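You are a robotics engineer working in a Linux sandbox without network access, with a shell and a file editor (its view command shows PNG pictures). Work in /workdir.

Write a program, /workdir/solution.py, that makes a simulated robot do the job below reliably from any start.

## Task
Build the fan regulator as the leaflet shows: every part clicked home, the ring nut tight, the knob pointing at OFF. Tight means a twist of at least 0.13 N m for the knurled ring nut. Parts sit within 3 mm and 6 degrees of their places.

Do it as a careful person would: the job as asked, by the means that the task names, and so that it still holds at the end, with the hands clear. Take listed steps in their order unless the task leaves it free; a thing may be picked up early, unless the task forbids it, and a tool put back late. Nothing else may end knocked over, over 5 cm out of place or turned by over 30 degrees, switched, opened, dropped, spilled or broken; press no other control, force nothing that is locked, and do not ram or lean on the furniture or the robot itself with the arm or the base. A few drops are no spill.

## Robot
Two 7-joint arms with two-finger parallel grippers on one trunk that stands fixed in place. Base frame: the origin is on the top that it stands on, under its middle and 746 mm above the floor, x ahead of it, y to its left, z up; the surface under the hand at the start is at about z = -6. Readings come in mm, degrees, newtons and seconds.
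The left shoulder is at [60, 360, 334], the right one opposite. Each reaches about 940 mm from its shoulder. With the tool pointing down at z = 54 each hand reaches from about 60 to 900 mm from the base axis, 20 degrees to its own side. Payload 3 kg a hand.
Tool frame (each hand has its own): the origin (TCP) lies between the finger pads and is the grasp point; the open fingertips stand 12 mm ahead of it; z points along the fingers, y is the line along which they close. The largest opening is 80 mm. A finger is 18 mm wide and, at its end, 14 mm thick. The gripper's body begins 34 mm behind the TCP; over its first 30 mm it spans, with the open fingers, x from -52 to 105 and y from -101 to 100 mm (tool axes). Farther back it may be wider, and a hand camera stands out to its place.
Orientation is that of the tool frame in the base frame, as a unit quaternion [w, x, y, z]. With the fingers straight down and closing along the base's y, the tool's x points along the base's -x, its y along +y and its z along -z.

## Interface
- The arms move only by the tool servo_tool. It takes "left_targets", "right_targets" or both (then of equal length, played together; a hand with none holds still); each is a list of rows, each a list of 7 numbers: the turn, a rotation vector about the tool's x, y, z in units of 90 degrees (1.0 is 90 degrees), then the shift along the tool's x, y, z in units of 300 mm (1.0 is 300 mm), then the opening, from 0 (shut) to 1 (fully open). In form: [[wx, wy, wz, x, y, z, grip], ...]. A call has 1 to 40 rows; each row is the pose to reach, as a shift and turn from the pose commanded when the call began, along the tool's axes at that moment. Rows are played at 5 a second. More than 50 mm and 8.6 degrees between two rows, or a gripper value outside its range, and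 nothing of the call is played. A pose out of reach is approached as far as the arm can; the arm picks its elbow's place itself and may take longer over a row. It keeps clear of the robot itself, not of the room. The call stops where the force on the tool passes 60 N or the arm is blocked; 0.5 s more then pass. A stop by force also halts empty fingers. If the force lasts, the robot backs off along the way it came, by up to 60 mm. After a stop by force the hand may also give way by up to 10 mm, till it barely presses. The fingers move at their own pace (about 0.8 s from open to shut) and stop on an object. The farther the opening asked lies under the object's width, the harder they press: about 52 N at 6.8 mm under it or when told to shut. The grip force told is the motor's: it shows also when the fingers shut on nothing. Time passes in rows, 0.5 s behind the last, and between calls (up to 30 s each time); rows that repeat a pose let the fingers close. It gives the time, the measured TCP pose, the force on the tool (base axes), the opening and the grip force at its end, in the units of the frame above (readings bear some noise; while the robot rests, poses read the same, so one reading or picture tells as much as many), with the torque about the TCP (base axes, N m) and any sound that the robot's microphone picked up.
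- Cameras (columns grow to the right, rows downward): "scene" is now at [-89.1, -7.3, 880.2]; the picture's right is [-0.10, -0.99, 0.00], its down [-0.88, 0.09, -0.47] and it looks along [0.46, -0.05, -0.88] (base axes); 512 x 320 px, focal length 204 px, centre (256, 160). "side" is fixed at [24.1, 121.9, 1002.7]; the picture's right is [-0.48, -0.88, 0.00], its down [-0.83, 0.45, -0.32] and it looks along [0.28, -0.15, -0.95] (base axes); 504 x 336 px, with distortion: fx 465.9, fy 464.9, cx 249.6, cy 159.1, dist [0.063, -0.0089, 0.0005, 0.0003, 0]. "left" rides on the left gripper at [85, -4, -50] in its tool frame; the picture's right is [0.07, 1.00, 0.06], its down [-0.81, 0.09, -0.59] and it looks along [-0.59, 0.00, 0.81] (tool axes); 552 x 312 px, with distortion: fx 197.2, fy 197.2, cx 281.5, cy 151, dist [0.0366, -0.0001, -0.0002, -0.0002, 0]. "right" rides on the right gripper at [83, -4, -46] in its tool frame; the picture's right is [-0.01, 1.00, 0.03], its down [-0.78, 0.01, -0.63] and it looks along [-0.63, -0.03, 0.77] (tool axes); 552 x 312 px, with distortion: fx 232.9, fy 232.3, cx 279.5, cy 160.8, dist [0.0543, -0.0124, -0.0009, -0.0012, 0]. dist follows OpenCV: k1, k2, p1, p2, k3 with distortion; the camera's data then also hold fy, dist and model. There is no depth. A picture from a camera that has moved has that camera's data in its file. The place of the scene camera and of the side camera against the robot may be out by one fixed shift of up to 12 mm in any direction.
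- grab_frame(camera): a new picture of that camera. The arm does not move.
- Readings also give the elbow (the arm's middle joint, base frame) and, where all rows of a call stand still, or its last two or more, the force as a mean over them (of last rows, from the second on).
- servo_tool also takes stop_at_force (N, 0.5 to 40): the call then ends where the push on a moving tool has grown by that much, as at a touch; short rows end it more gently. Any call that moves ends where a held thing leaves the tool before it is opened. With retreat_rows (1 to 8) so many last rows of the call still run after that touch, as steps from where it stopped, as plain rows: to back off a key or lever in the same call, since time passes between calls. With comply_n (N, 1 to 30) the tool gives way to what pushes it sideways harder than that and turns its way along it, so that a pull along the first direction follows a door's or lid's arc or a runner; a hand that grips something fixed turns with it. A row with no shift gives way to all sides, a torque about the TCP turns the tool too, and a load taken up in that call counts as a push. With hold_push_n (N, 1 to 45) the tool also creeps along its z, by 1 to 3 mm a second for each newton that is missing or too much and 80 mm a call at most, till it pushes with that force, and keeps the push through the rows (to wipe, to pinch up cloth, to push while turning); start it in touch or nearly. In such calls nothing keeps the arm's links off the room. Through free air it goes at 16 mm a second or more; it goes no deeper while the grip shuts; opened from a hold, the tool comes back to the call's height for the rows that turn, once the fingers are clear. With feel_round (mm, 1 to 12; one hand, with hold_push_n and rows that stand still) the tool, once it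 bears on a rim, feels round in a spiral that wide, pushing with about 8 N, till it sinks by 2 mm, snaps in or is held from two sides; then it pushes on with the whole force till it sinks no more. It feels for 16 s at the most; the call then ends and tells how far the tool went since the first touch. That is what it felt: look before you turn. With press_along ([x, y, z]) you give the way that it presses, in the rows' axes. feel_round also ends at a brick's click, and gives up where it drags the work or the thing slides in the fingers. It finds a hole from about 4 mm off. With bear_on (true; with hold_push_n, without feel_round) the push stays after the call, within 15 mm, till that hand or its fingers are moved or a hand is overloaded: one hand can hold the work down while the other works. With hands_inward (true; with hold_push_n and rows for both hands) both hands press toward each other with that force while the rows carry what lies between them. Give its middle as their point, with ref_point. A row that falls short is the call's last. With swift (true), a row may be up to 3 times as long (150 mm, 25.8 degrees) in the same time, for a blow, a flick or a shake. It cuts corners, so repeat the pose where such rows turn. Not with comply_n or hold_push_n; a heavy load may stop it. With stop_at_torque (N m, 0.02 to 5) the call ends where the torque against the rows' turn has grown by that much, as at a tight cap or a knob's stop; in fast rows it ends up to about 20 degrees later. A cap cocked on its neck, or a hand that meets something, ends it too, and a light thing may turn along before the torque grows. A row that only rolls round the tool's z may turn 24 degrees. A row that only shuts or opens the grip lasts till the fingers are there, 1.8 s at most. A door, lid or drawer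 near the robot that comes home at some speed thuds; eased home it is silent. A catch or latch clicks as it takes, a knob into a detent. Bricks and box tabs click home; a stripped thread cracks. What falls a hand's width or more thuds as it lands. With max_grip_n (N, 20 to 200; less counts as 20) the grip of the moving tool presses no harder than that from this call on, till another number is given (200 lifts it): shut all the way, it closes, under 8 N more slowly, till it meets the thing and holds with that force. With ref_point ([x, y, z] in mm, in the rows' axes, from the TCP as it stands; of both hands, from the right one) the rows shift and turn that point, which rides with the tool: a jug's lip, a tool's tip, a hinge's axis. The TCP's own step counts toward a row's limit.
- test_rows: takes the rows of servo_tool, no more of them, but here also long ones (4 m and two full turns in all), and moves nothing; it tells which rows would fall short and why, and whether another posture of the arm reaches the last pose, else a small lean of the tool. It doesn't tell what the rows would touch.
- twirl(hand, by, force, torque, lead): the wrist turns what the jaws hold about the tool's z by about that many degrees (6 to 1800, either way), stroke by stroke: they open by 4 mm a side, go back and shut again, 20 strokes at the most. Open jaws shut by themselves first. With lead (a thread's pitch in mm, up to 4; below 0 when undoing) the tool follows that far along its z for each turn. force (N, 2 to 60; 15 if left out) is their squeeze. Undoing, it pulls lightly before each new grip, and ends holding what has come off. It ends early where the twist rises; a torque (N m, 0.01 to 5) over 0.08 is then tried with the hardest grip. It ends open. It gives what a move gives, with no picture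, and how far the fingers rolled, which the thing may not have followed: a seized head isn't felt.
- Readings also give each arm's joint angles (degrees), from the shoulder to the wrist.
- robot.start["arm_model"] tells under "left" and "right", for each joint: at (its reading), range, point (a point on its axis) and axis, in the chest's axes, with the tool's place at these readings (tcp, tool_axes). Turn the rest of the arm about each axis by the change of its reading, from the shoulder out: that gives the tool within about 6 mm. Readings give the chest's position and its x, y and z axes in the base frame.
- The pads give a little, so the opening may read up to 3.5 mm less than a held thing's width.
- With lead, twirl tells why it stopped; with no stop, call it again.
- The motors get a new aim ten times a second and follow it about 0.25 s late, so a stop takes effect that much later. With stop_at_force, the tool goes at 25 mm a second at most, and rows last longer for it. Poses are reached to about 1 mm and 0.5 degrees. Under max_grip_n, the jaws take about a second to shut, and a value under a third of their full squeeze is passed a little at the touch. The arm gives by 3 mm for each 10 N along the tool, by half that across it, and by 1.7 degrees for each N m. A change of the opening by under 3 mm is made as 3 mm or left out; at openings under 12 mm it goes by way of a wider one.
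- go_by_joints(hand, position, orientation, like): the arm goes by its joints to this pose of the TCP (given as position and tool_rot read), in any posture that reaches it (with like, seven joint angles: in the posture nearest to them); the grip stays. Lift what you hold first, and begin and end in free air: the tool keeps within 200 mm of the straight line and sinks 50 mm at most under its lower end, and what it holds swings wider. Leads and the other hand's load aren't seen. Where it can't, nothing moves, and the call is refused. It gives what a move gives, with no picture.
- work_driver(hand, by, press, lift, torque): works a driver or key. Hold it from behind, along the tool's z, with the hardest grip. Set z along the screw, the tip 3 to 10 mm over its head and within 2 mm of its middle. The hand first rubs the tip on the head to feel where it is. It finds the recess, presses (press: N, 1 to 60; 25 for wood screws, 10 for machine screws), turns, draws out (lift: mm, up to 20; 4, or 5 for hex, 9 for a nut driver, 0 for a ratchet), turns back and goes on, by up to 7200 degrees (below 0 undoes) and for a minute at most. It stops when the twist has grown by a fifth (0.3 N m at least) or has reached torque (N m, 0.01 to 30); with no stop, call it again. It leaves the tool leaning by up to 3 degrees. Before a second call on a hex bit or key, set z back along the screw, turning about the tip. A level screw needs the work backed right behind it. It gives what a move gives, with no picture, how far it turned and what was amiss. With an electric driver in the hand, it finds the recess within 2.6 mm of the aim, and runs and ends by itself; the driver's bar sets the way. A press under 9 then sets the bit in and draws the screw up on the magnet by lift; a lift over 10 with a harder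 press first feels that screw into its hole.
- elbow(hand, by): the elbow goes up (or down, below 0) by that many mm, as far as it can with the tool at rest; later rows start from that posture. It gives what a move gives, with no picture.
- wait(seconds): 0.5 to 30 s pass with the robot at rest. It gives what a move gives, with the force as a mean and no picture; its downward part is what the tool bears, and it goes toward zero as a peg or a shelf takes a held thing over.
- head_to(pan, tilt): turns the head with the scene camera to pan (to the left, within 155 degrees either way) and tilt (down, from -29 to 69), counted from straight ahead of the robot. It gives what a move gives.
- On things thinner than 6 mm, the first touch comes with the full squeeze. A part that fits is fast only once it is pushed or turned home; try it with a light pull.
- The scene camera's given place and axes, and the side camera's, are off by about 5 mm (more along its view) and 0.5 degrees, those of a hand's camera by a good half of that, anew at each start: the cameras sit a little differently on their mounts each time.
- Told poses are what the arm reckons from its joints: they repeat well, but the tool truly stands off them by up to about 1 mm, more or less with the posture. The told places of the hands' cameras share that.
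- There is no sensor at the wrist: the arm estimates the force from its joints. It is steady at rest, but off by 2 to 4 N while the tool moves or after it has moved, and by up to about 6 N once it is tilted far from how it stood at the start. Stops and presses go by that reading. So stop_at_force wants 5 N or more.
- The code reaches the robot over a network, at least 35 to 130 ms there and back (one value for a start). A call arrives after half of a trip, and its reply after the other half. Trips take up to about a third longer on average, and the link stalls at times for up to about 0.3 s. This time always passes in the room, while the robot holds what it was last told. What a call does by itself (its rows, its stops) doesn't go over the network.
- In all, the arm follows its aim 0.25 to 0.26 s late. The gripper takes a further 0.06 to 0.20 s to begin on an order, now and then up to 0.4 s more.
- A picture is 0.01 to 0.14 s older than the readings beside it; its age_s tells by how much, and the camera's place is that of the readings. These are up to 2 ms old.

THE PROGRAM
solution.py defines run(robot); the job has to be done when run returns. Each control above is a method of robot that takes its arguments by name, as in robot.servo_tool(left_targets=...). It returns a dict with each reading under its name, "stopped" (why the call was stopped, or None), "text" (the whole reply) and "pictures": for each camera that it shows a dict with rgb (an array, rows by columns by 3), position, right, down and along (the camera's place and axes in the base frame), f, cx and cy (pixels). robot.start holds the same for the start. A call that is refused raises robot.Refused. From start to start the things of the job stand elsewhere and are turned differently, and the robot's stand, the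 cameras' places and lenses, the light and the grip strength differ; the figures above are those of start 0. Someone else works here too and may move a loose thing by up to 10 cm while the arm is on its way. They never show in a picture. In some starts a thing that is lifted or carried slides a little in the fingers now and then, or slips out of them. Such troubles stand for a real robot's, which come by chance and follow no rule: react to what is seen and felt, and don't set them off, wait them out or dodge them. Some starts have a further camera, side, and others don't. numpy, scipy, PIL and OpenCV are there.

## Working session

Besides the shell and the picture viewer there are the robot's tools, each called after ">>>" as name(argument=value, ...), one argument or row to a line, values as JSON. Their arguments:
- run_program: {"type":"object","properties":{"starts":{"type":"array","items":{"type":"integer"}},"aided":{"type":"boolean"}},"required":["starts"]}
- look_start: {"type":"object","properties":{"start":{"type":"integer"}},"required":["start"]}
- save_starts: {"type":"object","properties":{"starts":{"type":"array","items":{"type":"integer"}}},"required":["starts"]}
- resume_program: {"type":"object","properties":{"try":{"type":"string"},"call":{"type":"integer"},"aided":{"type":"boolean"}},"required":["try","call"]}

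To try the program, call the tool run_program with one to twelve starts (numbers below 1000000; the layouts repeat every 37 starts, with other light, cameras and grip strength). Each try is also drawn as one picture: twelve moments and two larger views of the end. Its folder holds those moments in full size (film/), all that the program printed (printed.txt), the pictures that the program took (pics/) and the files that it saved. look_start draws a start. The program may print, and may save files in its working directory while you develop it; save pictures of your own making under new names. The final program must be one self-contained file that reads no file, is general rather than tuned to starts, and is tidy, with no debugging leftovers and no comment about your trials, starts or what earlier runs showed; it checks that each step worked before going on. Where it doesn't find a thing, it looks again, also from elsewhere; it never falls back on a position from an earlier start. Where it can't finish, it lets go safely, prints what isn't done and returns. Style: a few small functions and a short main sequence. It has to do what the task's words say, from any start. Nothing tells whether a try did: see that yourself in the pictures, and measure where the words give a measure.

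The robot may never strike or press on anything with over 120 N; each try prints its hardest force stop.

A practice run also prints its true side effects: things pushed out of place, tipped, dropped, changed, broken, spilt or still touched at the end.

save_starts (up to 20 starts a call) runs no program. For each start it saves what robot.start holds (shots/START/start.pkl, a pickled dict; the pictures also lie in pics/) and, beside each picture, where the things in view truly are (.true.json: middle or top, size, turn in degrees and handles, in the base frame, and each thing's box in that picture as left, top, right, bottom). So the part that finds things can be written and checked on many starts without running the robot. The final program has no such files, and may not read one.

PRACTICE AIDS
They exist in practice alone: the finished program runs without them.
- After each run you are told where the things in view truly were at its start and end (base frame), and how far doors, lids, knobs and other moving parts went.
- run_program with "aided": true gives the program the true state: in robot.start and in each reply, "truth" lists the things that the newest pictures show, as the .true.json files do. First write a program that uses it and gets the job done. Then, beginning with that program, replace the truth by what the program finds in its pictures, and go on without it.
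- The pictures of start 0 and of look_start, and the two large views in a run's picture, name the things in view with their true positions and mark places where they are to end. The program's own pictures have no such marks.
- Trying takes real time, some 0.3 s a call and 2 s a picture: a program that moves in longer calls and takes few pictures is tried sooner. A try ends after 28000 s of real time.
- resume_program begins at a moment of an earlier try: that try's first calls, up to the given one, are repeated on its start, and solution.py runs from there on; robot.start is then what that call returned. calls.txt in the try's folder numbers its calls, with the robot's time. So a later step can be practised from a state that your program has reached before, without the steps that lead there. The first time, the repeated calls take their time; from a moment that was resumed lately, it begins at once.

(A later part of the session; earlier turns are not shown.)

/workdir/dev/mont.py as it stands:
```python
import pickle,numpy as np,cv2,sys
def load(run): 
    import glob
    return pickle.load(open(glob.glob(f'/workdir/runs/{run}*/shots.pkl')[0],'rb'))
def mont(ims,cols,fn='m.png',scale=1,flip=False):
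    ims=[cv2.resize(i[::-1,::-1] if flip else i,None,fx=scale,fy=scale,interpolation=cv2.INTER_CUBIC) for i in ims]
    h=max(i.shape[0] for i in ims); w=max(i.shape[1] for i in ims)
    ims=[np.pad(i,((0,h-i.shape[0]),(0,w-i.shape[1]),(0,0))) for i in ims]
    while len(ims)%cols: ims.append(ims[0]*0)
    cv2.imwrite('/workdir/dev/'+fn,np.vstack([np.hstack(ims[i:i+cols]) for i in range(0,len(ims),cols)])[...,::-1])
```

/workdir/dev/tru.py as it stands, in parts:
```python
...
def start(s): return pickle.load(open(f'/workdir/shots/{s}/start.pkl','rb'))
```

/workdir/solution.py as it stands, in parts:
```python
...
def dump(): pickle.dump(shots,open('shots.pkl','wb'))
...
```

```bash
cd /workdir/dev; cut -c1-700 ../runs/004*/printed.txt; python3 -c "
from mont import *
S=load('004')
mont([S[i]['rgb'] for i in (0,1,3,4,7,8)],2,flip=True,scale=1.7)
"
```

```text
left go [400 177 340] err [-0.2 -0.1  0. ] [ 0.   -0.23  0.11] f [ 0.2 -0.1 -0.2] w 80.1 q [ 17.5 -29.5  10.  146.4   5.4  62.6  23.8] None t 1.6 []
right go [ 400 -330  340] err [-0.5  0.3  0.1] [ 0.11 -0.23  0.  ] f [-1.3  1.5 -1.5] w 80.1 q [  2.8 -38.3   2.  153.1   1.5  65.    3.8] None t 2.5 []
left go [360 130 150] err [-1.2 -0.3  0.9] [0.11 0.   0.11] f [-0.1  0.   0.9] w 80.1 q [ 19.6  -8.6  19.2 160.2   5.9  28.2  33.5] None t 4.1 []
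right go [345.4 -20.1 255.2] err [ 0.8  -0.37 -1.04] [-0.18  0.26  0.02] f [ 0.6 -0.6  1.1] w 80.1 q [ 98.  -28.3 -50.2 159.4  56.6  10.7 -98.6] None t 7.2 []
left go [350 130 150] err [ 0.3 -0.1 -0.2] [ 0.08  0.24 -0.65] f [-0.5 -0.7  0.2] w 80.1 q [ 29.9  -9.1   9.2 161.4   3.2  27.8 -54.5] None t 10.2 []
left go [350 130 150] err [0.2 0.  0.1] [0.04 0.11 0.48] f [-0.3 -0.6 -1.1] w 80.1 q [ 24.8  -9.4  14.7 161.5   5.3  27.8  -9.9] None t 12.1 []
left go [350  50 215] err [-0.1  0.5 -0.3] [0.   0.   0.16] f [-0.6 -0.7 -0.5] w 20.0 q [ 33.1 -10.8  14.1 149.9   4.   40.6 -46.1] None t 14.7 []
left go [350 130 215] err [0.1 0.6 0.2] [-0.41 -0.08 -0.  ] f [ 0.  -1.7 -0.8] w 20.0 q [ 30.6 -20.4   8.3 159.5   4.9  40.5 -55.3] None t 15.8 []
left go [350 130 215] err [ 0.4 -0.5 -0.5] [ 0.23  0.   -0.11] f [-1.1 -1.1 -0.3] w 80.1 q [ 16.1 -21.4  24.2 158.9  12.7  41.6  29. ] None t 18.8 []
right go [ 400 -330  300] err [-0.8 -0.5  0.8] [ 0.23 -0.11 -0.11] f [-0.1  2.1 -0.5] w 80.1 q [  1.1 -35.9   3.7 157.4   2.8  58.3   2.7] None t 22.2 []
left go [350 130 150] err [-1.  -0.2  0.5] [-0.23  0.23  0.11] f [-0.7  0.1 -1. ] w 80.1 q [ 14.1 -10.3  26.5 161.5  10.3  28.2  31.3] None t 24.2 []
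left go [350 130 150] err [ 0.8 -0.4  0.1] [ 0.23 -0.11 -0.34] f [ 0.  -0.8 -0.6] w 40.0 q [ 13.7 -10.   26.8 161.3   9.1  27.9  31.8] None t 26.0 []
left go [350 130 150] err [-0.2  0.6 -0.1] [ 0.23 -0.11  0.23] f [-0.2 -1.1 -1.3] w 20.0 q [ 13.8 -10.2  26.8 161.5   9.3  27.9  32.1] None t 27.8 []
left go [350 130 150] err [-0.1 -0.2  0.1] [-0.34 -0.11 -0.23] f [-0.7 -0.8 -0.4] w 0.0 q [ 14.1 -10.2  26.4 161.6  10.2  27.6  30.9] None t 29.6 []
20.008605241775513
left go [300  80  60] err [-0.4  0.2  0. ] [-0.11  0.    0.34] f [ 0.1 -0.2 -0.2] w 29.9 q [ 20.5  11.1  23.1 159.8 -23.4  10.7  66.5] None t 31.3 []
left go [300  80  60] err [ 0.9  0.  -0.3] [ 0.46  0.   -0.23] f [-0.1 -0.1 -0.2] w 29.9 q [ 20.8  11.1  22.8 159.4 -23.8  11.5  66.5] None t 32.1 []
left go [300  80  60] err [-0.2  0.2 -0.4] [-0.11  0.   -0.23] f [-0.1 -0.2 -0.5] w 29.9 q [ 20.5  11.1  23.1 159.8 -23.5  10.7  66.1] None t 32.9 []
left go [300  80  60] err [-0.4 -1.   0.9] [-0.11  0.    0.34] f [ 0.3 -0.4 -1.2] w 29.9 q [ 20.4  10.9  23.4 159.8 -22.9  10.9  66.3] None t 33.6 []
left go [300  80  60] err [-0.1  0.6 -0.8] [-0.11  0.   -0.23] f [-1.4  0.4 -0.4] w 29.9 q [ 20.6  11.2  22.8 159.8 -23.7  10.6  66.2] None t 34.4 []
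[299.9  80.4  59.5] [0.0, 0.002, 1.0, -0.001] [-1.1  0.4 -0.4]
[299.9  80.4  59.4] [0.0, 0.002, 1.0, -0.001] [-0.9  0.4 -0.6]
[299.9  80.4  59.4] [0.0, 0.002, 1.0, -0.001] [-1.1  0.4 -0.3]
[299.   80.5  59.2] [0.0, 0.002, 1.0, -0.001] [-0.6 -0.7 -0.7]
[299.   80.5  59.2] [0.0, 0.002, 1.0, -0.001] [-0.5 -0.6 -0.6]
[299.   80.5  59.2] [0.0, 0.002, 1.0, -0.001] [-0.5 -0.7 -0.6]
[299.   80.5  59.2] [0.0, 0.002, 1.0, -0.001] [-0.4 -0.4 -0.6]
[299.   80.5  59.2] [0.0, 0.002, 1.0, -0.001] [-0.5 -0.6 -0.7]
[299.   80.5  59.2] [0.0, 0.002, 1.0, -0.001] [-0.6 -0.8 -0.7]
[299.   80.5  59.2] [0.0, 0.002, 1.0, -0.001] [-0.4 -0.5 -0.8]
[299.   80.5  59.2] [0.0, 0.002, 1.0, -0.001] [-0.5 -0.6 -0.5]
[299.2  81.6  59.2] [0.0, 0.002, 1.0, -0.001] [-0.7 -1.  -0.3]
[299.2  81.5  59.3] [0.0, 0.002, 1.0, -0.001] [-0.7 -1.  -0.4]
[300.1  81.5  59.2] [0.0, 0.002, 1.0, -0.001] [-0.9 -0.8 -0.3]
[300.1  81.5  59.2] [0.0, 0.002, 1.0, -0.001] [-1.  -0.7 -0.4]
[300.1  81.5  59.2] [0.0, 0.002, 1.0, -0.001] [-0.7 -0.7 -0.4]
[300.1  81.5  59.2] [0.0, 0.002, 1.0, -0.001] [-0.9 -0.6 -0.4]
[300.1  81.5  59.2] [0.0, 0.002, 1.0, -0.001] [-0.9 -0.7 -0.3]
[300.1  81.5  59.2] [0.0, 0.002, 1.0, -0.001] [-0.9 -0.8 -0.4]
29.43875002861023
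{'stopped': None, 'text': 'left hand would fall short: row 2, 3 (row 2: joint 4 at its end (1 is at the shoulder); short by 205.0 mm and 0.0 degrees; no clear posture reaches the last pose from here)', 'left hand would fall short': 'row 2, 3 (row 2: joint 4 at its end (1 is at the shoulder); short by 205.0 mm and 0.0 degrees; no clear posture reaches the last pose from here)', 'truth': [{'name': 'dial plate', 'centre': [422.0, -267.0, 18.0], 'size': [50.0, 50.0, 4.0], 'yaw': -12.0, 'tilt': 0, 'foot_top_z': [16.0, 19.0]}, {'name': 'circuit board', 'centre': [364.0, 197.0, 18.0], 'size': [107.0, 44.0, 6.0], 'yaw': -101.0, 'tilt': 0, 'foot_top_z': [16.0, 21.0]}, {'name': 'rotary switch', 'centr
{'stopped': None, 'text': 'every row is in reach', 'every row is in reach': '', 'truth': [{'name': 'dial plate', 'centre': [422.0, -267.0, 18.0], 'size': [50.0, 50.0, 4.0], 'yaw': -12.0, 'tilt': 0, 'foot_top_z': [16.0, 19.0]}, {'name': 'circuit board', 'centre': [364.0, 197.0, 18.0], 'size': [107.0, 44.0, 6.0], 'yaw': -101.0, 'tilt': 0, 'foot_top_z': [16.0, 21.0]}, {'name': 'rotary switch', 'centre': [226.0, 281.0, 17.0], 'size': [24.0, 28.0, 47.0], 'yaw': -117.0, 'tilt': 90, 'foot_top_z': [5.0, 29.0]}, {'name': 'large capacitor', 'centre': [297.0, 293.0, 10.0], 'size': [11.0, 25.0, 18.0], 'yaw': -107.0, 'tilt': 90, 'foot_top_z': [5.0, 16.0]}, {'name': 'medium capacitor', 'centre': [318.0, -
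{'stopped': None, 'text': "left hand would fall short: row 3 (row 3: the arm would meet the robot's body; short by 0.0 mm and 50.0 degrees; another posture of the arm reaches the last pose)", 'left hand would fall short': "row 3 (row 3: the arm would meet the robot's body; short by 0.0 mm and 50.0 degrees; another posture of the arm reaches the last pose)", 'truth': [{'name': 'dial plate', 'centre': [422.0, -267.0, 18.0], 'size': [50.0, 50.0, 4.0], 'yaw': -12.0, 'tilt': 0, 'foot_top_z': [16.0, 19.0]}, {'name': 'circuit board', 'centre': [364.0, 197.0, 18.0], 'size': [107.0, 44.0, 6.0], 'yaw': -101.0, 'tilt': 0, 'foot_top_z': [16.0, 21.0]}, {'name': 'rotary switch', 'centre': [226.0, 281.0, 1
{'stopped': None, 'text': 'every row is in reach', 'every row is in reach': '', 'truth': [{'name': 'dial plate', 'centre': [422.0, -267.0, 18.0], 'size': [50.0, 50.0, 4.0], 'yaw': -12.0, 'tilt': 0, 'foot_top_z': [16.0, 19.0]}, {'name': 'circuit board', 'centre': [364.0, 197.0, 18.0], 'size': [107.0, 44.0, 6.0], 'yaw': -101.0, 'tilt': 0, 'foot_top_z': [16.0, 21.0]}, {'name': 'rotary switch', 'centre': [226.0, 281.0, 17.0], 'size': [24.0, 28.0, 47.0], 'yaw': -117.0, 'tilt': 90, 'foot_top_z': [5.0, 29.0]}, {'name': 'large capacitor', 'centre': [297.0, 293.0, 10.0], 'size': [11.0, 25.0, 18.0], 'yaw': -107.0, 'tilt': 90, 'foot_top_z': [5.0, 16.0]}, {'name': 'medium capacitor', 'centre': [318.0, -
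{'stopped': None, 'text': "left hand would fall short: row 2, 3 (row 2: the arm would meet the robot's body; short by 13.0 mm and 0.0 degrees; no clear posture reaches the last pose from here; it does with the tool turned by [-21.0, 21.0, 0.0] degrees about the base axes)", 'left hand would fall short': "row 2, 3 (row 2: the arm would meet the robot's body; short by 13.0 mm and 0.0 degrees; no clear posture reaches the last pose from here; it does with the tool turned by [-21.0, 21.0, 0.0] degrees about the base axes)", 'truth': [{'name': 'dial plate', 'centre': [422.0, -267.0, 18.0], 'size': [50.0, 50.0, 4.0], 'yaw': -12.0, 'tilt': 0, 'foot_top_z': [16.0, 19.0]}, {'name': 'circuit board', '
30.296683311462402
left go [265  90  90] err [ 0.4  0.9 -0.1] [-0.16  0.16  0.16] f [-0.2 -0.3 -1. ] w 29.9 q [ -0.4  -0.8  54.  166.9   4.2  13.6 -40.4] None t 52.0 []
tilt 0
left go [265  90   0] err [-0.3  0.4 17. ] [0.32 0.16 0.16] f [-0.5 -0.5  0.4] w 29.9 q [ 26.2  20.1  13.2 157.8 -58.8   5.4   7.5] stopped in row 26 (left hand): the force on the tool changed by as much as was asked; the commanded pose now lies on the row's line, as far along as the tool got t 57.9 []
[0.08, -0.09, 0.04] [264.7  90.4  17. ]
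left go [265  90  90] err [-0.2 -0.3  0.1] [-0.24 -0.41  0.16] f [ 0.5 -0.4 -1.2] w 29.9 q [ -5.1  -1.   58.9 167.    3.3  13.1 -39.3] None t 59.4 []
left go [265  90  90] err [ 0.1 -0.5  0.3] [-0.19  0.04 -0.33] f [ 0.6 -0.7 -1.3] w 29.9 q [  -2.8    3.6   65.4  164.2   76.8    4.  -104.4] None t 60.6 []
tilt 15
left go [265  90   0] err [-0.2  0.8 18.8] [0.06 0.17 0.06] f [ 0.2 -1.9 -1.2] w 29.9 q [  -5.5   40.4   59.3  161.4   56.1  -28.  -101.7] stopped in row 26 (left hand): the force on the tool changed by as much as was asked; the commanded pose now lies on the row's line, as far along as the tool got t 66.4 []
[0.08, 0.01, 0.09] [264.8  90.8  18.8]
left go [265  90  90] err [ 0.4 -0.5  0. ] [ 0.38 -0.17 -0.06] f [ 0.  -0.9 -1.1] w 29.9 q [-13.6   6.   75.8 165.1  70.8   1.1 -99.3] None t 67.4 []
left go [265  90  90] err [-0.2  0.5  0.2] [-0.24 -0.04  0.18] f [-0.5 -0.7 -1. ] w 29.9 q [ -34.    38.2   85.8  169.    59.1  -23.9 -106.1] None t 68.4 []
tilt 25
left go [265  90   0] err [ 0.1  0.  19.5] [-0.26  0.18 -0.29] f [ 0.  -1.2 -0.4] w 29.9 q [-15.   45.6  55.1 167.7  24.9 -32.9 -86.6] stopped in row 26 (left hand): the force on the tool changed by as much as was asked; the commanded pose now lies on the row's line, as far along as the tool got t 74.2 []
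[-0.05, 0.07, 0.04] [265.1  90.   19.5]
left go [265  90  90] err [-0.8 -0.6  0. ] [ 0.19  0.   -0.  ] f [ 0.3 -0.4 -2.2] w 29.9 q [-35.1  26.6  81.3 173.9  27.1 -17.5 -76.2] None t 75.3 []
left go [265  90  90] err [0.3 0.5 0.2] [ 0.2  -0.18  0.23] f [ 0.7 -1.2 -0.9] w 29.9 q [ -41.2   50.4   79.9  173.8   37.8  -30.8 -101.6] None t 76.3 []
tilt 35
left go [265  90   0] err [-0.4  0.1 52. ] [-0.13  0.52 -0.25] f [-0.2 -0.7 -1.1] w 29.9 q [-28.   45.8  57.1 172.9   6.  -32.5 -79.7] None t 79.9 []
[-0.14, -0.08, -0.03] [264.6  90.1  52. ]
left go [265  90  90] err [-0.3  0.6 -0.7] [ 0.28 -0.2  -0.11] f [ 0.9 -0.6 -2.3] w 29.9 q [ -41.2   51.    80.   173.6   38.9  -30.9 -103.1] None t 81.0 []
left go [265  90  90] err [ 2.1 -0.6  0.5] [ 4.98  0.27 -0.2 ] f [-0.5 -1.5 -1.5] w 29.9 q [ -45.9   59.6   78.2  173.7   37.1  -32.6 -110.2] None t 82.0 []
tilt 45
left go [265  90   0] err [ 2.  -0.4 61.3] [ 3.49  0.61 -0.43] f [ 0.5  0.1 -0.7] w 29.9 q [-35.   50.5  55.8 173.7  -3.  -32.7 -81.1] None t 84.7 []
[-0.17, -0.08, 0.05] [267.   89.6  61.3]
left go [265  90  90] err [  2.8  -0.3 -18.9] [ 2.21  0.44 -0.62] f [ 0.5 -0.5 -1.4] w 29.9 q [-31.2  43.9  48.5 173.7 -21.4 -32.7 -65.2] None t 85.7 []
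left go [265  90  90] err [ 0.  -0.2 -1. ] [-0.13  0.28  0.3 ] f [ 0.3 -0.9 -2. ] w 29.9 q [ -6.3   9.1  59.7 154.4 -29.3  41.8  -9.9] None t 87.9 []
tilt -20
left go [265  90   0] err [ 0.8  0.1 19.4] [ 0.11 -0.07 -0.09] f [ 0.2  0.4 -0.8] w 29.9 q [  6.4  26.2  42.  149.5 -52.5  39.8   7.1] stopped in row 26 (left hand): the force on the tool changed by as much as was asked; the commanded pose now lies on the row's line, as far along as the tool got t 93.6 []
[-0.04, -0.01, 0.0] [265.8  90.1  19.4]
left go [265  90  90] err [-0.3  0.8 -0.4] [ 0.03  0.01 -0.08] f [-0.1 -0.3 -1.2] w 29.9 q [ -5.1   8.4  58.8 154.7 -28.9  41.5 -10.4] None t 94.6 []
left go [265  90  90] err [ 0.3 -0.4  0.1] [ 0.15 -0.44  0.03] f [-0.1  1.  -0.8] w 29.9 q [  5.1  19.   53.  144.4 -35.9  63.1  -1.3] None t 95.5 []
tilt -35
left go [265  90   0] err [-1.4 -0.8 19.9] [-0.03  0.36  0.2 ] f [0.6 0.9 0.3] w 29.9 q [ 11.8  33.   43.3 140.7 -47.9  60.1   7.8] stopped in row 26 (left hand): the force on the tool changed by as much as was asked; the commanded pose now lies on the row's line, as far along as the tool got t 101.3 []
[-0.08, 0.05, 0.12] [263.6  89.2  19.9]
left go [265  90  90] err [0.6 0.7 0.1] [-0.18 -0.21 -0.15] f [ 0.3  0.8 -0.1] w 29.9 q [  4.6  18.6  53.3 144.7 -35.7  62.6  -1.8] None t 102.3 []
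left go [265  90  90] err [ 0.3 -0.2 -0.3] [ 0.33 -0.17  0.19] f [ 0.2  1.2 -0.1] w 29.9 q [ 12.   26.1  48.9 137.3 -37.4  76.4   2.1] None t 103.2 []
tilt -45
left go [265  90   0] err [-0.6 -1.  19.9] [ 0.08  0.   -0.  ] f [-0.1  0.   0.6] w 29.9 q [ 17.9  37.7  40.8 133.9 -45.5  72.3   8.3] stopped in row 25 (left hand): the force on the tool changed by as much as was asked; the commanded pose now lies on the row's line, as far along as the tool got t 108.8 []
[0.09, 0.0, 0.05] [264.4  89.   19.9]
left go [265  90  90] err [-0.3  1.1 -0.1] [-0.36  0.2  -0.27] f [0.7 1.  0.3] w 29.9 q [ 12.4  24.9  48.3 138.1 -36.8  75.    1. ] None t 109.8 []
left go [265  90  90] err [ 0.3  0.3 -0.8] [ 0.16 -0.07 -0.04] f [0.9 0.8 0.6] w 29.9 q [ 19.4  32.   44.1 130.7 -37.5  87.6   3.9] None t 110.8 []
tilt -55
left go [265  90   0] err [ 0.1 -0.2 21.5] [ 0.02 -0.07 -0.04] f [-0.5  1.3 -0.4] w 29.9 q [ 22.9  42.9  38.8 127.1 -43.8  84.    8.8] stopped in row 25 (left hand): the force on the tool changed by as much as was asked; the commanded pose now lies on the row's line, as far along as the tool got t 116.3 []
[0.04, -0.05, 0.06] [265.1  89.8  21.5]
left go [265  90  90] err [-0.4 -0.3  0.1] [-0.2   0.29 -0.03] f [ 0.1  1.7 -1.1] w 29.9 q [ 19.   31.9  44.5 130.8 -37.2  87.5   3.5] None t 117.2 []
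left go [265  90  90] err [0.8 0.6 0.2] [ 0.22 -0.44  0.39] f [ 0.2  1.8 -0.2] w 29.9 q [ 25.2  38.3  40.3 123.9 -37.1  98.7   5.9] None t 118.2 []
tilt -65
left go [265  90   0] err [-0.1  0.  32.8] [ 0.11 -0.07 -0.04] f [1.2 1.8 0.5] w 29.9 q [ 27.4  46.9  36.9 120.7 -41.3  95.7   8.8] stopped in row 21 (left hand): the force on the tool changed by as much as was asked; the commanded pose now lies on the row's line, as far along as the tool got t 123.0 []
[-0.1, 0.16, 0.22] [264.9  90.   32.8]
left go [265  90  90] err [ 0.6 -0.3  0.6] [-0.29  0.11 -0.02] f [ 1.4  2.6 -1. ] w 29.9 q [ 24.7  38.1  40.9 124.2 -37.2  98.4   5.4] None t 124.0 []
t: 124.0
left_position: [265.6, 89.7, 90.6]
left_tool_rot: [-0.379, 0.598, 0.597, 0.378]
left_contact_force: [1.4, 2.6, -1.0]
left_moment: [0.05, 0.15, 0.09]
left_width: 29.9
left_grip_force: 0.0
left_joint angles: [24.7, 38.1, 40.9, 124.2, -37.2, 98.4, 5.4]
left_elbow: [259.1, 208.9, 544.1]
right_position: [399.2, -330.5, 300.5]
right_tool_rot: [0.001, 0.001, 1.0, 0.003]
right_contact_force: [-0.8, -0.1, -0.9]
right_moment: [0.0, -0.23, -0.15]
right_width: 80.1
right_grip_force: 0.1
right_joint angles: [1.1, -35.9, 3.7, 157.5, 2.8, 58.3, 2.7]
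right_elbow: [-59.0, -357.2, 637.9]
left joints allow a turn about the tool's z of: [240.0, -120.0]
chest position: [0.1, -0.1, 333.9]
chest axes: [[1.0, 0.0, 0.0], [0.0, 1.0, 0.0], [0.0, 0.0, 1.0]]
head pan, tilt: [-5.8, 62.2]
68.8901903629303
```

View /workdir/dev/m.png

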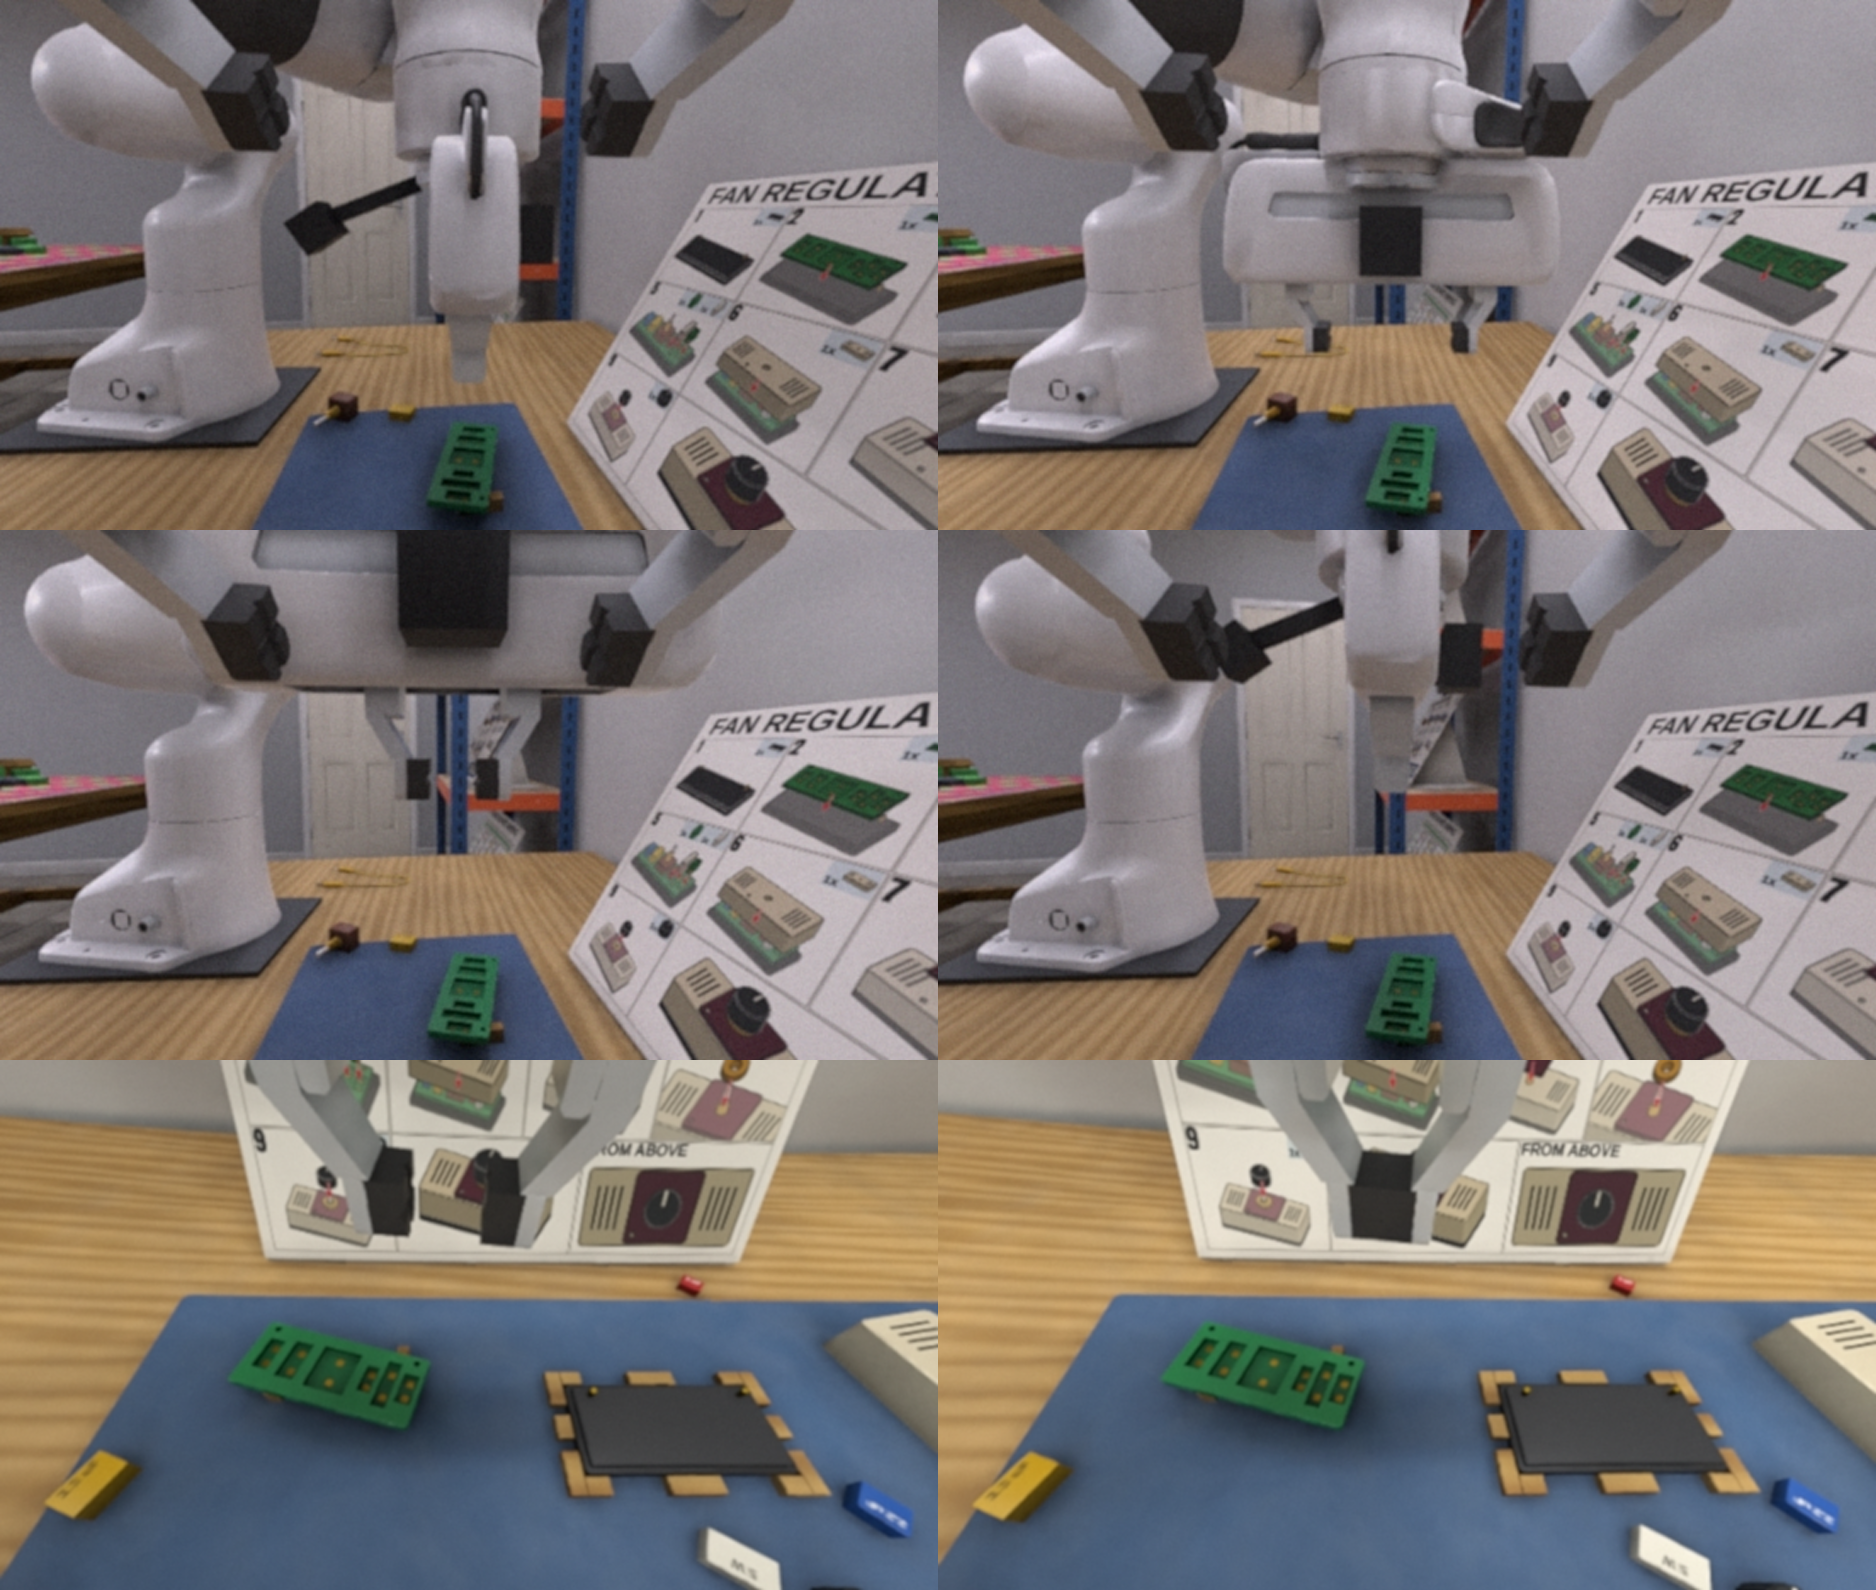

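```bash
cd /workdir/dev; python3 -c "
from mont import *
np.set_printoptions(suppress=True,precision=2)
S=load('003')
for s in S[8:20]: print(s['cam'],s['tR'].T@(s['position']-s['tp']),s['age_s'])
S=load('004')
a=S[3]['rgb'][::-1,::-1][85:170,235:335]
b=S[7]['rgb'][::-1,::-1][30:115,200:340]
c=S[3]['rgb'][::-1,::-1][15:100,100:200]
g=lambda x:(255*(x/255.)**0.5).astype(np.uint8)
mont([g(a),g(b),g(c)],3,scale=4.5)
"
```

```text
left [ 85.07  -4.19 -50.48] 0.11
left [ 85.37  -4.3  -50.29] 0.12
left [ 85.33  -4.39 -50.26] 0.128
left [ 85.07  -4.22 -50.48] 0.109
left [ 85.22  -4.49 -50.32] 0.111
left [ 85.45  -4.22 -50.02] 0.13
left [ 85.3   -4.35 -50.32] 0.109
left [ 85.26  -4.05 -50.18] 0.127
left [ 85.42  -4.43 -50.62] 0.117
left [ 85.05  -4.53 -50.41] 0.107
left [ 85.07  -3.9  -50.23] 0.12
left [ 85.44  -4.19 -50.26] 0.134
```

View /workdir/dev/m.png

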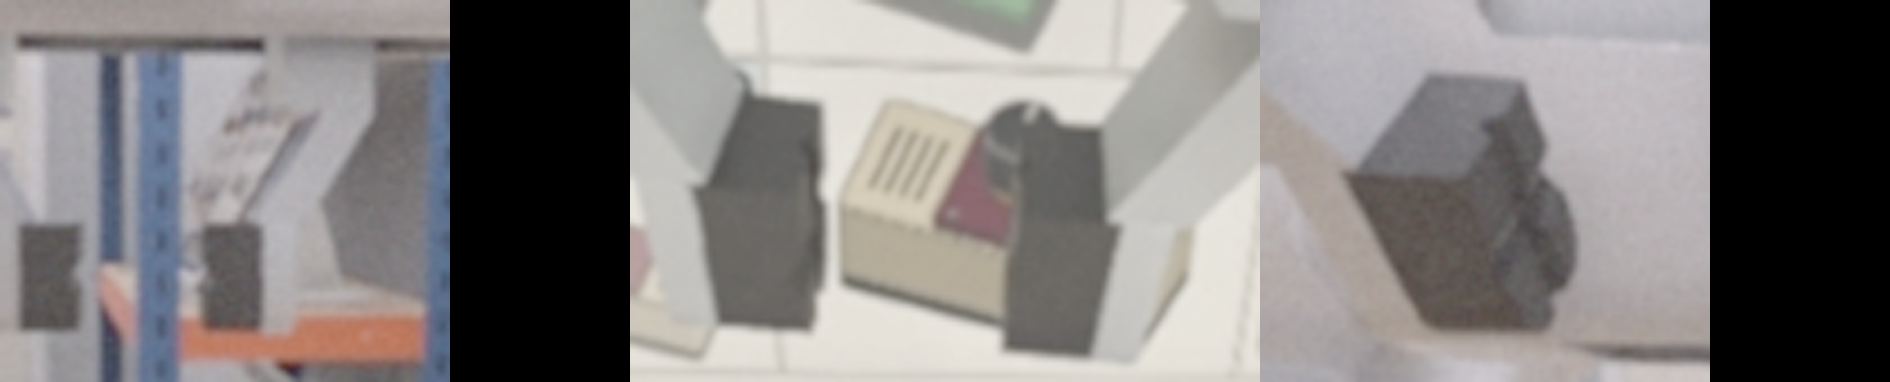

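```bash
cd /workdir/dev; cat > a_core.py <<'EOF'
"""Builds the fan regulator as its leaflet shows.

The hands' cameras find each part by its colour and measure it by fitting its shape to
several pictures. Parts that lie on a side are stood up on the mat, then each is set in its
place and pressed home. Lengths are in mm, angles in degrees, poses are 4 x 4 matrices.
"""
import itertools

import cv2
import numpy as np
from scipy.spatial.transform import Rotation

X, Y, Z = np.eye(3)


class Failed(Exception):
    """A step did not work."""


# ---------------------------------------------------------------- geometry

def shift(*offset):
    pose = np.eye(4)
    pose[:3, 3] = np.hstack(offset)
    return pose


def turn(rotvec):
    pose = np.eye(4)
    pose[:3, :3] = cv2.Rodrigues(np.radians(np.asarray(rotvec, float)))[0]
    return pose


def rotvec_of(pose):
    return Rotation.from_matrix(pose[:3, :3]).as_rotvec(degrees=True)


def placed(pose, position):
    """The pose's orientation at another position."""
    return shift(np.asarray(position) - pose[:3, 3]) @ pose


def apply(pose, points):
    return np.asarray(points) @ pose[:3, :3].T + pose[:3, 3]


inv = np.linalg.inv
norm = np.linalg.norm


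def unit(v):
    return v / (norm(v, axis=-1, keepdims=True) + 1e-12)


def wrap(angle, about=0.0):
    return (angle - about + 180.0) % 360.0 - 180.0 + about


def bearing(v):
    return np.degrees(np.arctan2(v[1], v[0]))


def angle_between(a, b):
    return np.degrees(np.arccos(np.clip(unit(a) @ unit(b), -1, 1)))


def swing(a, b):
    """The shortest turn that takes direction a to b, as a rotation vector."""
    return unit(np.cross(a, b)) * angle_between(a, b)


def hand_pose(position, yaw, tilt=0.0):
    """Fingers down, the camera looking along yaw; a positive tilt raises the camera."""
    return shift(position) @ turn(yaw * Z) @ turn((tilt + 180) * Y)


def line(start, goal, step=40.0):
    """Poses from start to goal, close enough together to be rows."""
    way, spin = goal[:3, 3] - start[:3, 3], rotvec_of(inv(start) @ goal)
    count = int(max(norm(way) / step, norm(spin) / 7.5)) + 1
    return [shift(way * t) @ start @ turn(spin * t) for t in np.linspace(0, 1, count + 1)[1:]]


def through(start, waypoints):
    return [pose for a, b in zip([start] + waypoints, waypoints) for pose in line(a, b)]


# ---------------------------------------------------------------- arms

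class View:
    """A picture of a hand's camera, with the tool's pose at that moment."""

    def __init__(self, picture, tool, arm):
        self.tool, self.arm, self.width = tool, arm, arm.width
        self.rgb = np.asarray(picture["rgb"], np.float32)
        self.focal = np.array([picture["f"], picture.get("fy", picture["f"])])
        self.centre = np.array([picture["cx"], picture["cy"]]) - PIXEL_ORIGIN
        self.dist = np.asarray(picture.get("dist", np.zeros(5)), float)

    @property
    def camera(self):
        return self.tool @ self.arm.mount

    def project(self, points):
        local = apply(inv(self.camera), points)
        depth = np.maximum(local[..., 2], 1.0)
        x, y = np.clip(local[..., 0] / depth, -2, 2), np.clip(local[..., 1] / depth, -1.2, 1.2)
        k1, k2, p1, p2, k3 = self.dist
        r2 = x * x + y * y
        radial = 1 + r2 * (k1 + r2 * (k2 + r2 * k3))
        bent = [x * radial + 2 * p1 * x * y + p2 * (r2 + 2 * x * x),
                y * radial + 2 * p2 * x * y + p1 * (r2 + 2 * y * y)]
        return np.stack(bent, -1) * self.focal + self.centre

    def rays(self, pixels):
        flat = (np.asarray(pixels, float).reshape(-1, 1, 2) - self.centre) / self.focal
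        flat = cv2.undistortPoints(flat, np.eye(3), self.dist)[:, 0]
        return unit(np.c_[flat, np.ones(len(flat))]) @ self.camera[:3, :3].T

    def on_plane(self, pixels, height):
        rays, eye = self.rays(pixels), self.camera[:3, 3]
        return eye + rays * ((height - eye[2]) / np.minimum(rays[:, 2:], -1e-3))


PIXEL_ORIGIN = 0.5


def camera_pose(picture):
    pose = shift(picture["position"])
    pose[:3, :3] = np.array([picture["right"], picture["down"], picture["along"]]).T
    return pose


class Arm:
    def __init__(self, robot, side):
        self.robot, self.side = robot, side
        self.sign = 1 if side == "left" else -1
        self.shoulder = np.add(robot.start["arm_model"][side]["point"][0], robot.start["chest position"])
        self.opening = 80.0
        self.note(robot.start)
        self.mount = self.told_mount = None

    def note(self, reply):
        w, x, y, z = reply[self.side + "_tool_rot"]
        self.pose = shift(reply[self.side + "_position"])
        self.pose[:3, :3] = Rotation.from_quat([x, y, z, w]).as_matrix()
        self.width = reply[self.side + "_width"]
        self.force = np.array(reply[self.side + "_contact_force"])
        self.joints = np.array(reply[self.side + "_joint angles"])
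        self.reply = reply
        return reply

    @property
    def position(self):
        return self.pose[:3, 3]

    def look(self):
        picture = self.robot.grab_frame(camera=self.side)["pictures"][self.side]
        if self.mount is None:
            self.mount = self.told_mount = inv(self.pose) @ camera_pose(picture)
        return View(picture, camera_pose(picture) @ inv(self.told_mount), self)

    def rows(self, poses):
        steps = [inv(self.pose) @ pose for pose in poses]
        rows = [np.r_[rotvec_of(s) / 90, s[:3, 3] / 300, self.opening / 80].tolist() for s in steps]
        return {self.side + "_targets": rows}

    def play(self, poses, **options):
        """Runs through the poses; tells whether something stopped the arm."""
        while poses:
            count = len(list(itertools.takewhile(
                lambda pose: norm(rotvec_of(inv(self.pose) @ pose)) < 150, poses[:40])))
            batch, poses = poses[:count], poses[count:]
            if self.note(self.robot.servo_tool(**self.rows(batch), **options))["stopped"]:
                return True
            if poses and not self.is_at(batch[-1], 5, 1):
                return True
        return False

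    def is_at(self, pose, mm=2.5, degrees=1.5):
        error = inv(self.pose) @ pose
        return norm(error[:3, 3]) < mm and norm(rotvec_of(error)) < degrees

    def move(self, goal, step=40.0, **options):
        return self.play(line(self.pose, goal, step), **options)

    def set_opening(self, opening, **options):
        self.opening = float(np.clip(opening, 0, 80))
        self.play([self.pose], **options)

    def can_follow(self, poses):
        poses = poses[::-(len(poses) // 40 + 1)][::-1]
        try:
            reply = self.robot.test_rows(**self.rows(poses))
        except self.robot.Refused:
            return False
        return "fall short" not in reply["text"]

    def stretch(self, pose):
        """How far the wrist is from the shoulder."""
        flange = apply(pose, -207 * Z) - self.shoulder
        return norm(flange - 88 * unit(flange - (flange @ pose[:3, 2]) * pose[:3, 2]))

    def polar(self, pose):
        """Radius, bearing, height, yaw against the bearing and lean of a pose, seen from the shoulder."""
        out = pose[:3, 3] - self.shoulder
        lean = swing(-Z, pose[:3, 2])
        yaw = bearing(-(turn(-lean) @ pose)[:3, 0]) - bearing(out)
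        return np.r_[norm(out[:2]), bearing(out), pose[2, 3], wrap(yaw, -45 * self.sign), lean[:2]]

    def strain(self, pose):
        """Zero for an easy pose, one or more at the arm's limits."""
        stretch, roll = self.stretch(pose), abs(self.polar(pose)[3] + 45 * self.sign)
        return max((290 - stretch) / 70, (stretch - 640) / 70, 0) ** 2 + max((roll - 100) / 55, 0) ** 2

    def sweep(self, start, goal):
        """Poses from start to goal that turn the wrist the way it can turn and stay off the arm's foot."""
        a, b = self.polar(start), self.polar(goal)
        count = int(max(norm(goal[:3, 3] - start[:3, 3]) / 38,
                        (abs(b[1] + b[3] - a[1] - a[3]) + norm(b[4:] - a[4:])) / 7)) + 1
        poses = []
        for t in np.linspace(0, 1, count + 1)[1:]:
            radius, heading, _, yaw, *lean = a + (b - a) * t
            out = start[:3, 3] * (1 - t) + goal[:3, 3] * t - self.shoulder
            out[:2] *= max(1, min(radius, 340) / norm(out[:2]))
            poses.append(shift(self.shoulder + out) @ turn([*lean, 0]) @ hand_pose([0, 0, 0], heading + yaw))
        return poses

EOF
cat > e3.py <<'EOF'
import pickle,time
np.set_printoptions(suppress=True,linewidth=200,precision=2)
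LOG=[]
def snap(arm,tag):
    r=arm.robot.grab_frame(camera=arm.side); p=dict(r['pictures'][arm.side])
    if arm.mount is None: arm.mount=arm.told_mount=inv(arm.pose)@camera_pose(p)
    LOG.append(dict(tag=tag,side=arm.side,pic=p,tool=camera_pose(p)@inv(arm.told_mount),width=arm.width,told=arm.told_mount,mount=arm.mount,truth=r.get('truth'),q=arm.joints))
    return r
def fly(arm,goal,h=None):
    if h is None: wp=arm.sweep(arm.pose,goal)
    else:
        a=placed(arm.pose,[*arm.position[:2],max(h,arm.position[2])]); b=placed(goal,[*goal[:2,3],max(h,goal[2,3])])
        wp=[a]+arm.sweep(a,b)+[goal]
    path=through(arm.pose,wp)
    if not arm.can_follow(path): print('cannot',arm.side,goal[:3,3],arm.polar(goal)); return False
    st=arm.play(path)
    if st or not arm.is_at(goal): print('fly',arm.side,goal[:3,3],arm.position,st,arm.joints)
    return True
def run(robot):
    L,R=Arm(robot,'left'),Arm(robot,'right')
    T={t['name']:t for t in robot.start['truth']}
    park=lambda a: fly(a,hand_pose([400,360*a.sign,430],0),340 if a.position[2]>230 else 150)
    park(L); park(R)
    for a in (L,R):
        for x,y in ((390,400),(250,400),(250,130),(390,130)):
            g=hand_pose([0,0,0],0,33); g=placed(g,np.array([x,y*a.sign+30,270])-apply(g,[85,0,-50]))
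            fly(a,g); snap(a,'survey'); print(a.joints)
        park(a)
    def orbit(a,name,top,yaws,at=(20,0,55),tilt=0):
        c=np.array(T[name]['centre']); c[2]=top
        for yaw in yaws:
            g=hand_pose(c,yaw,tilt)@shift(-np.array(at,float))
            if fly(a,g,None if norm(g[:2,3]-a.position[:2])<90 else 110): snap(a,name)
    zm=T['regulator base']['foot_top_z'][0]
    for a in (L,R):
        s=a.sign
        orbit(a,'regulator base',zm+8,s*np.array([50,-10,-70,-130,-190]),(15,0,60))
        orbit(a,'regulator base',zm+8,s*np.array([-180,-90,0]),(30,0,60),30)
        orbit(a,'regulator base',zm+8,s*np.array([0,-90]),(0,0,150),0)
        if a is L:
            orbit(a,'circuit board',zm+16,[60,0,-60,-120,-180],(15,0,50))
            orbit(a,'circuit board',zm+16,[-100,-10],(30,0,35),30)
            orbit(a,'ceramic resistor',zm+4,[30,-60,-150,-230],(25,0,30))
        else:
            orbit(a,'regulator cover',zm+32,[-70,0,70,140,200],(15,0,55))
            orbit(a,'regulator cover',zm+32,[105,-70],(30,0,45),30)
            orbit(a,'dial plate',zm+14,[-70,0,70,170],(25,0,35))
            orbit(a,'dial plate',zm+14,[80],(40,0,20),30)
            orbit(a,'terminal block',zm-6,[-80,-30,20,70,120,170],(30,0,30))
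            orbit(a,'regulator knob',zm+16,[-50,40,130,220],(30,0,25))
            orbit(a,'medium capacitor',zm+5,[220,130,40,-50],(25,0,35))
            orbit(a,'rotary switch',zm+12,[-30,20,70,120,170,220,260],(25,0,35))
        park(a)
    pickle.dump(LOG,open('shots.pkl','wb'))
    for tilt in (-30,-35,-45):
        fly(L,hand_pose([270,110,100],-160,tilt),150)
        L.move(shift(0,0,-100)@L.pose,4,stop_at_force=6); print('tilt',tilt,L.position,L.joints,L.told_mount[:3,3],L.reply['stopped'])
        L.move(shift(0,0,60)@L.pose)
    fly(L,hand_pose([350,0,90],-20),150)
    rng=np.random.default_rng(0); cmd=L.pose.copy(); rec=[]
    for i in range(90):
        d=shift(rng.normal(0,0.5,3))@turn(rng.normal(0,0.25,3)*(i>=50))
        L.play([L.pose@d]); cmd=cmd@d; rec.append((cmd,L.pose,L.joints))
    pickle.dump(rec,open('rec.pkl','wb'))
EOF
cat a_core.py e3.py > ../solution.py
```

```text
(no output)
```

>>> run_program(
  starts=[0],
  aided=true,
)

```text
start 0: the program ran to its end; ended at 249 s after 277 calls; force stops 0; side effects: none; picture: runs/005_start0/film.png
truly, at the start (base frame, mm): dial plate middle [422.0, -267.0, 18.0], turned -12.0 degrees; circuit board middle [364.0, 197.0, 18.0], turned -101.0 degrees; rotary switch middle [226.0, 281.0, 17.0], turned -117.0 degrees; large capacitor middle [297.0, 293.0, 10.0], turned -107.0 degrees; medium capacitor middle [318.0, -99.0, 9.0], turned -39.0 degrees; small capacitor middle [489.0, -72.0, -3.0], turned -150.0 degrees; ceramic resistor middle [287.0, -17.0, 9.0], turned -24.0 degrees; terminal block middle [467.0, -367.0, -2.0], turned -140.0 degrees; regulator cover middle [380.0, -181.0, 21.0], turned 16.0 degrees; knurled ring nut middle [241.0, -378.0, -3.0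], turned 78.0 degrees; regulator knob middle [268.0, -56.0, 13.0], turned -100.0 degrees; fan regulator leaflet middle [595.0, 94.0, 126.0], turned -84.0 degrees; yellow link lead middle [349.0, -523.0, -5.0]; regulator base middle [352.0, -7.0, 14.0], turned -84.0 degrees; yellow link plug middle [267.0, -540.0, -2.0], turned 116.0 degrees; yellow link plug middle [287.0, -557.0, -2.0], turned 96.0 degrees
truly, at the end (base frame, mm): dial plate middle [422.0, -267.0, 18.0], turned -12.0 degrees; circuit board middle [368.0, 196.0, 18.0], turned -95.0 degrees; rotary switch middle [226.0, 281.0, 17.0], turned -117.0 degrees; large capacitor middle [297.0, 293.0, 10.0], turned -107.0 degrees; medium capacitor middle [318.0, -100.0, 9.0], turned -39.0 degrees; small capacitor middle [489.0, -72.0, -3.0], turned -150.0 degrees; ceramic resistor middle [287.0, -17.0, 9.0], turned -24.0 degrees; terminal block middle [467.0, -367.0, -2.0], turned -140.0 degrees; regulator cover middle [384.0, -166.0, 21.0], turned 11.0 degrees; knurled ring nut middle [241.0, -378.0, -3.0], turned 78.0 degrees; regulator knob middle [268.0, -56.0, 13.0], turned -100.0 degrees; regulator base middle [352.0, -7.0, 14.0], turned -84.0 degrees; regulator kit board middle [342.0, -8.0, 5.0], turned -84.0 degrees; fan regulator leaflet middle [595.0, 94.0, 126.0], turned -84.0 degrees
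0.97  68.68 -28.98  -7.76]
cannot right [ 396.58 -226.56   60.97] [362.01  21.65  60.97 -91.65  28.19  10.26]
cannot right [ 430.55 -290.49   54.  ] [376.93  10.64  54.   -80.64  -0.    -0.  ]
cannot right [ 447. -267.   54.] [397.94  13.53  54.   -13.53   0.    -0.  ]
fly right [ 429.75 -223.04   16.32] [ 429.4 -223.7   21.3] False [ 37.2  24.1 -10.1 140.9 -30.3  38.7 -25.6]
fly right [ 472.21 -396.54   29.  ] [ 464.6 -376.6  108.2] True [ 23.4   3.9 -25.1 155.9  -5.5  19.9  66.9]
cannot right [287.28 -78.98  46.  ] [ 361.44   51.06   46.   -101.06   -0.     -0.  ]
cannot right [290.98 -36.72  46.  ] [397.35  54.47  46.   -14.47   0.    -0.  ]
cannot right [248.72 -33.02  46.  ] [377.57  60.03  46.    69.97   0.     0.  ]
cannot right [245.02 -75.28  46.  ] [339.58  57.01  46.   162.99  -0.     0.  ]
cannot right [ 298.85 -115.07   45.  ] [342.11  45.74  45.   174.26  -0.     0.  ]
cannot right [301.93 -79.85  45.  ] [370.17  49.21  45.    80.79   0.     0.  ]
cannot right [337.15 -82.93  45.  ] [391.89  45.01  45.    -5.01   0.    -0.  ]
cannot right [ 334.07 -118.15   45.  ] [365.51  41.45  45.   -91.45  -0.    -0.  ]
cannot right [247.65 268.5   52.  ] [ 655.98   73.39   52.   -103.39   -0.     -0.  ]
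cannot right [249.49 289.55  52.  ] [676.69  73.75  52.   -53.75   0.    -0.  ]
cannot right [234.55 304.49  52.  ] [687.11  75.29  52.    -5.29   0.    -0.  ]
cannot right [213.5  302.65  52.  ] [680.27  76.97  52.    43.03   0.     0.  ]
cannot right [201.38 285.34  52.  ] [660.72  77.65  52.    92.35   0.     0.  ]
cannot right [206.85 264.93  52.  ] [642.03  76.79  52.   143.21  -0.     0.  ]
cannot right [221.66 256.38  52.  ] [637.3   75.31  52.   184.69  -0.     0.  ]
tilt -30 [270.3 109.8  26.4] [ -38.4   46.2   57.8  154.5  -41.1   30.5 -100.2] [ 85.64  -4.4  -50.4 ] stopped in row 21 (left hand): the force on the tool changed by as much as was asked; the commanded pose now lies on the row's line, as far along as the tool got
tilt -35 [270.1 108.9  35.4] [ -42.3   49.6   60.6  153.3  -37.1   35.6 -103.9] [ 85.64  -4.4  -50.4 ] stopped in row 18 (left hand): the force on the tool changed by as much as was asked; the commanded pose now lies on the row's line, as far along as the tool got
tilt -45 [270.5 108.9  54.4] [ -47.9   56.3   64.1  150.   -30.2   46.4 -109.8] [ 85.64  -4.4  -50.4 ] stopped in row 14 (left hand): the force on the tool changed by as much as was asked; the commanded pose now lies on the row's line, as far along as the tool got
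```

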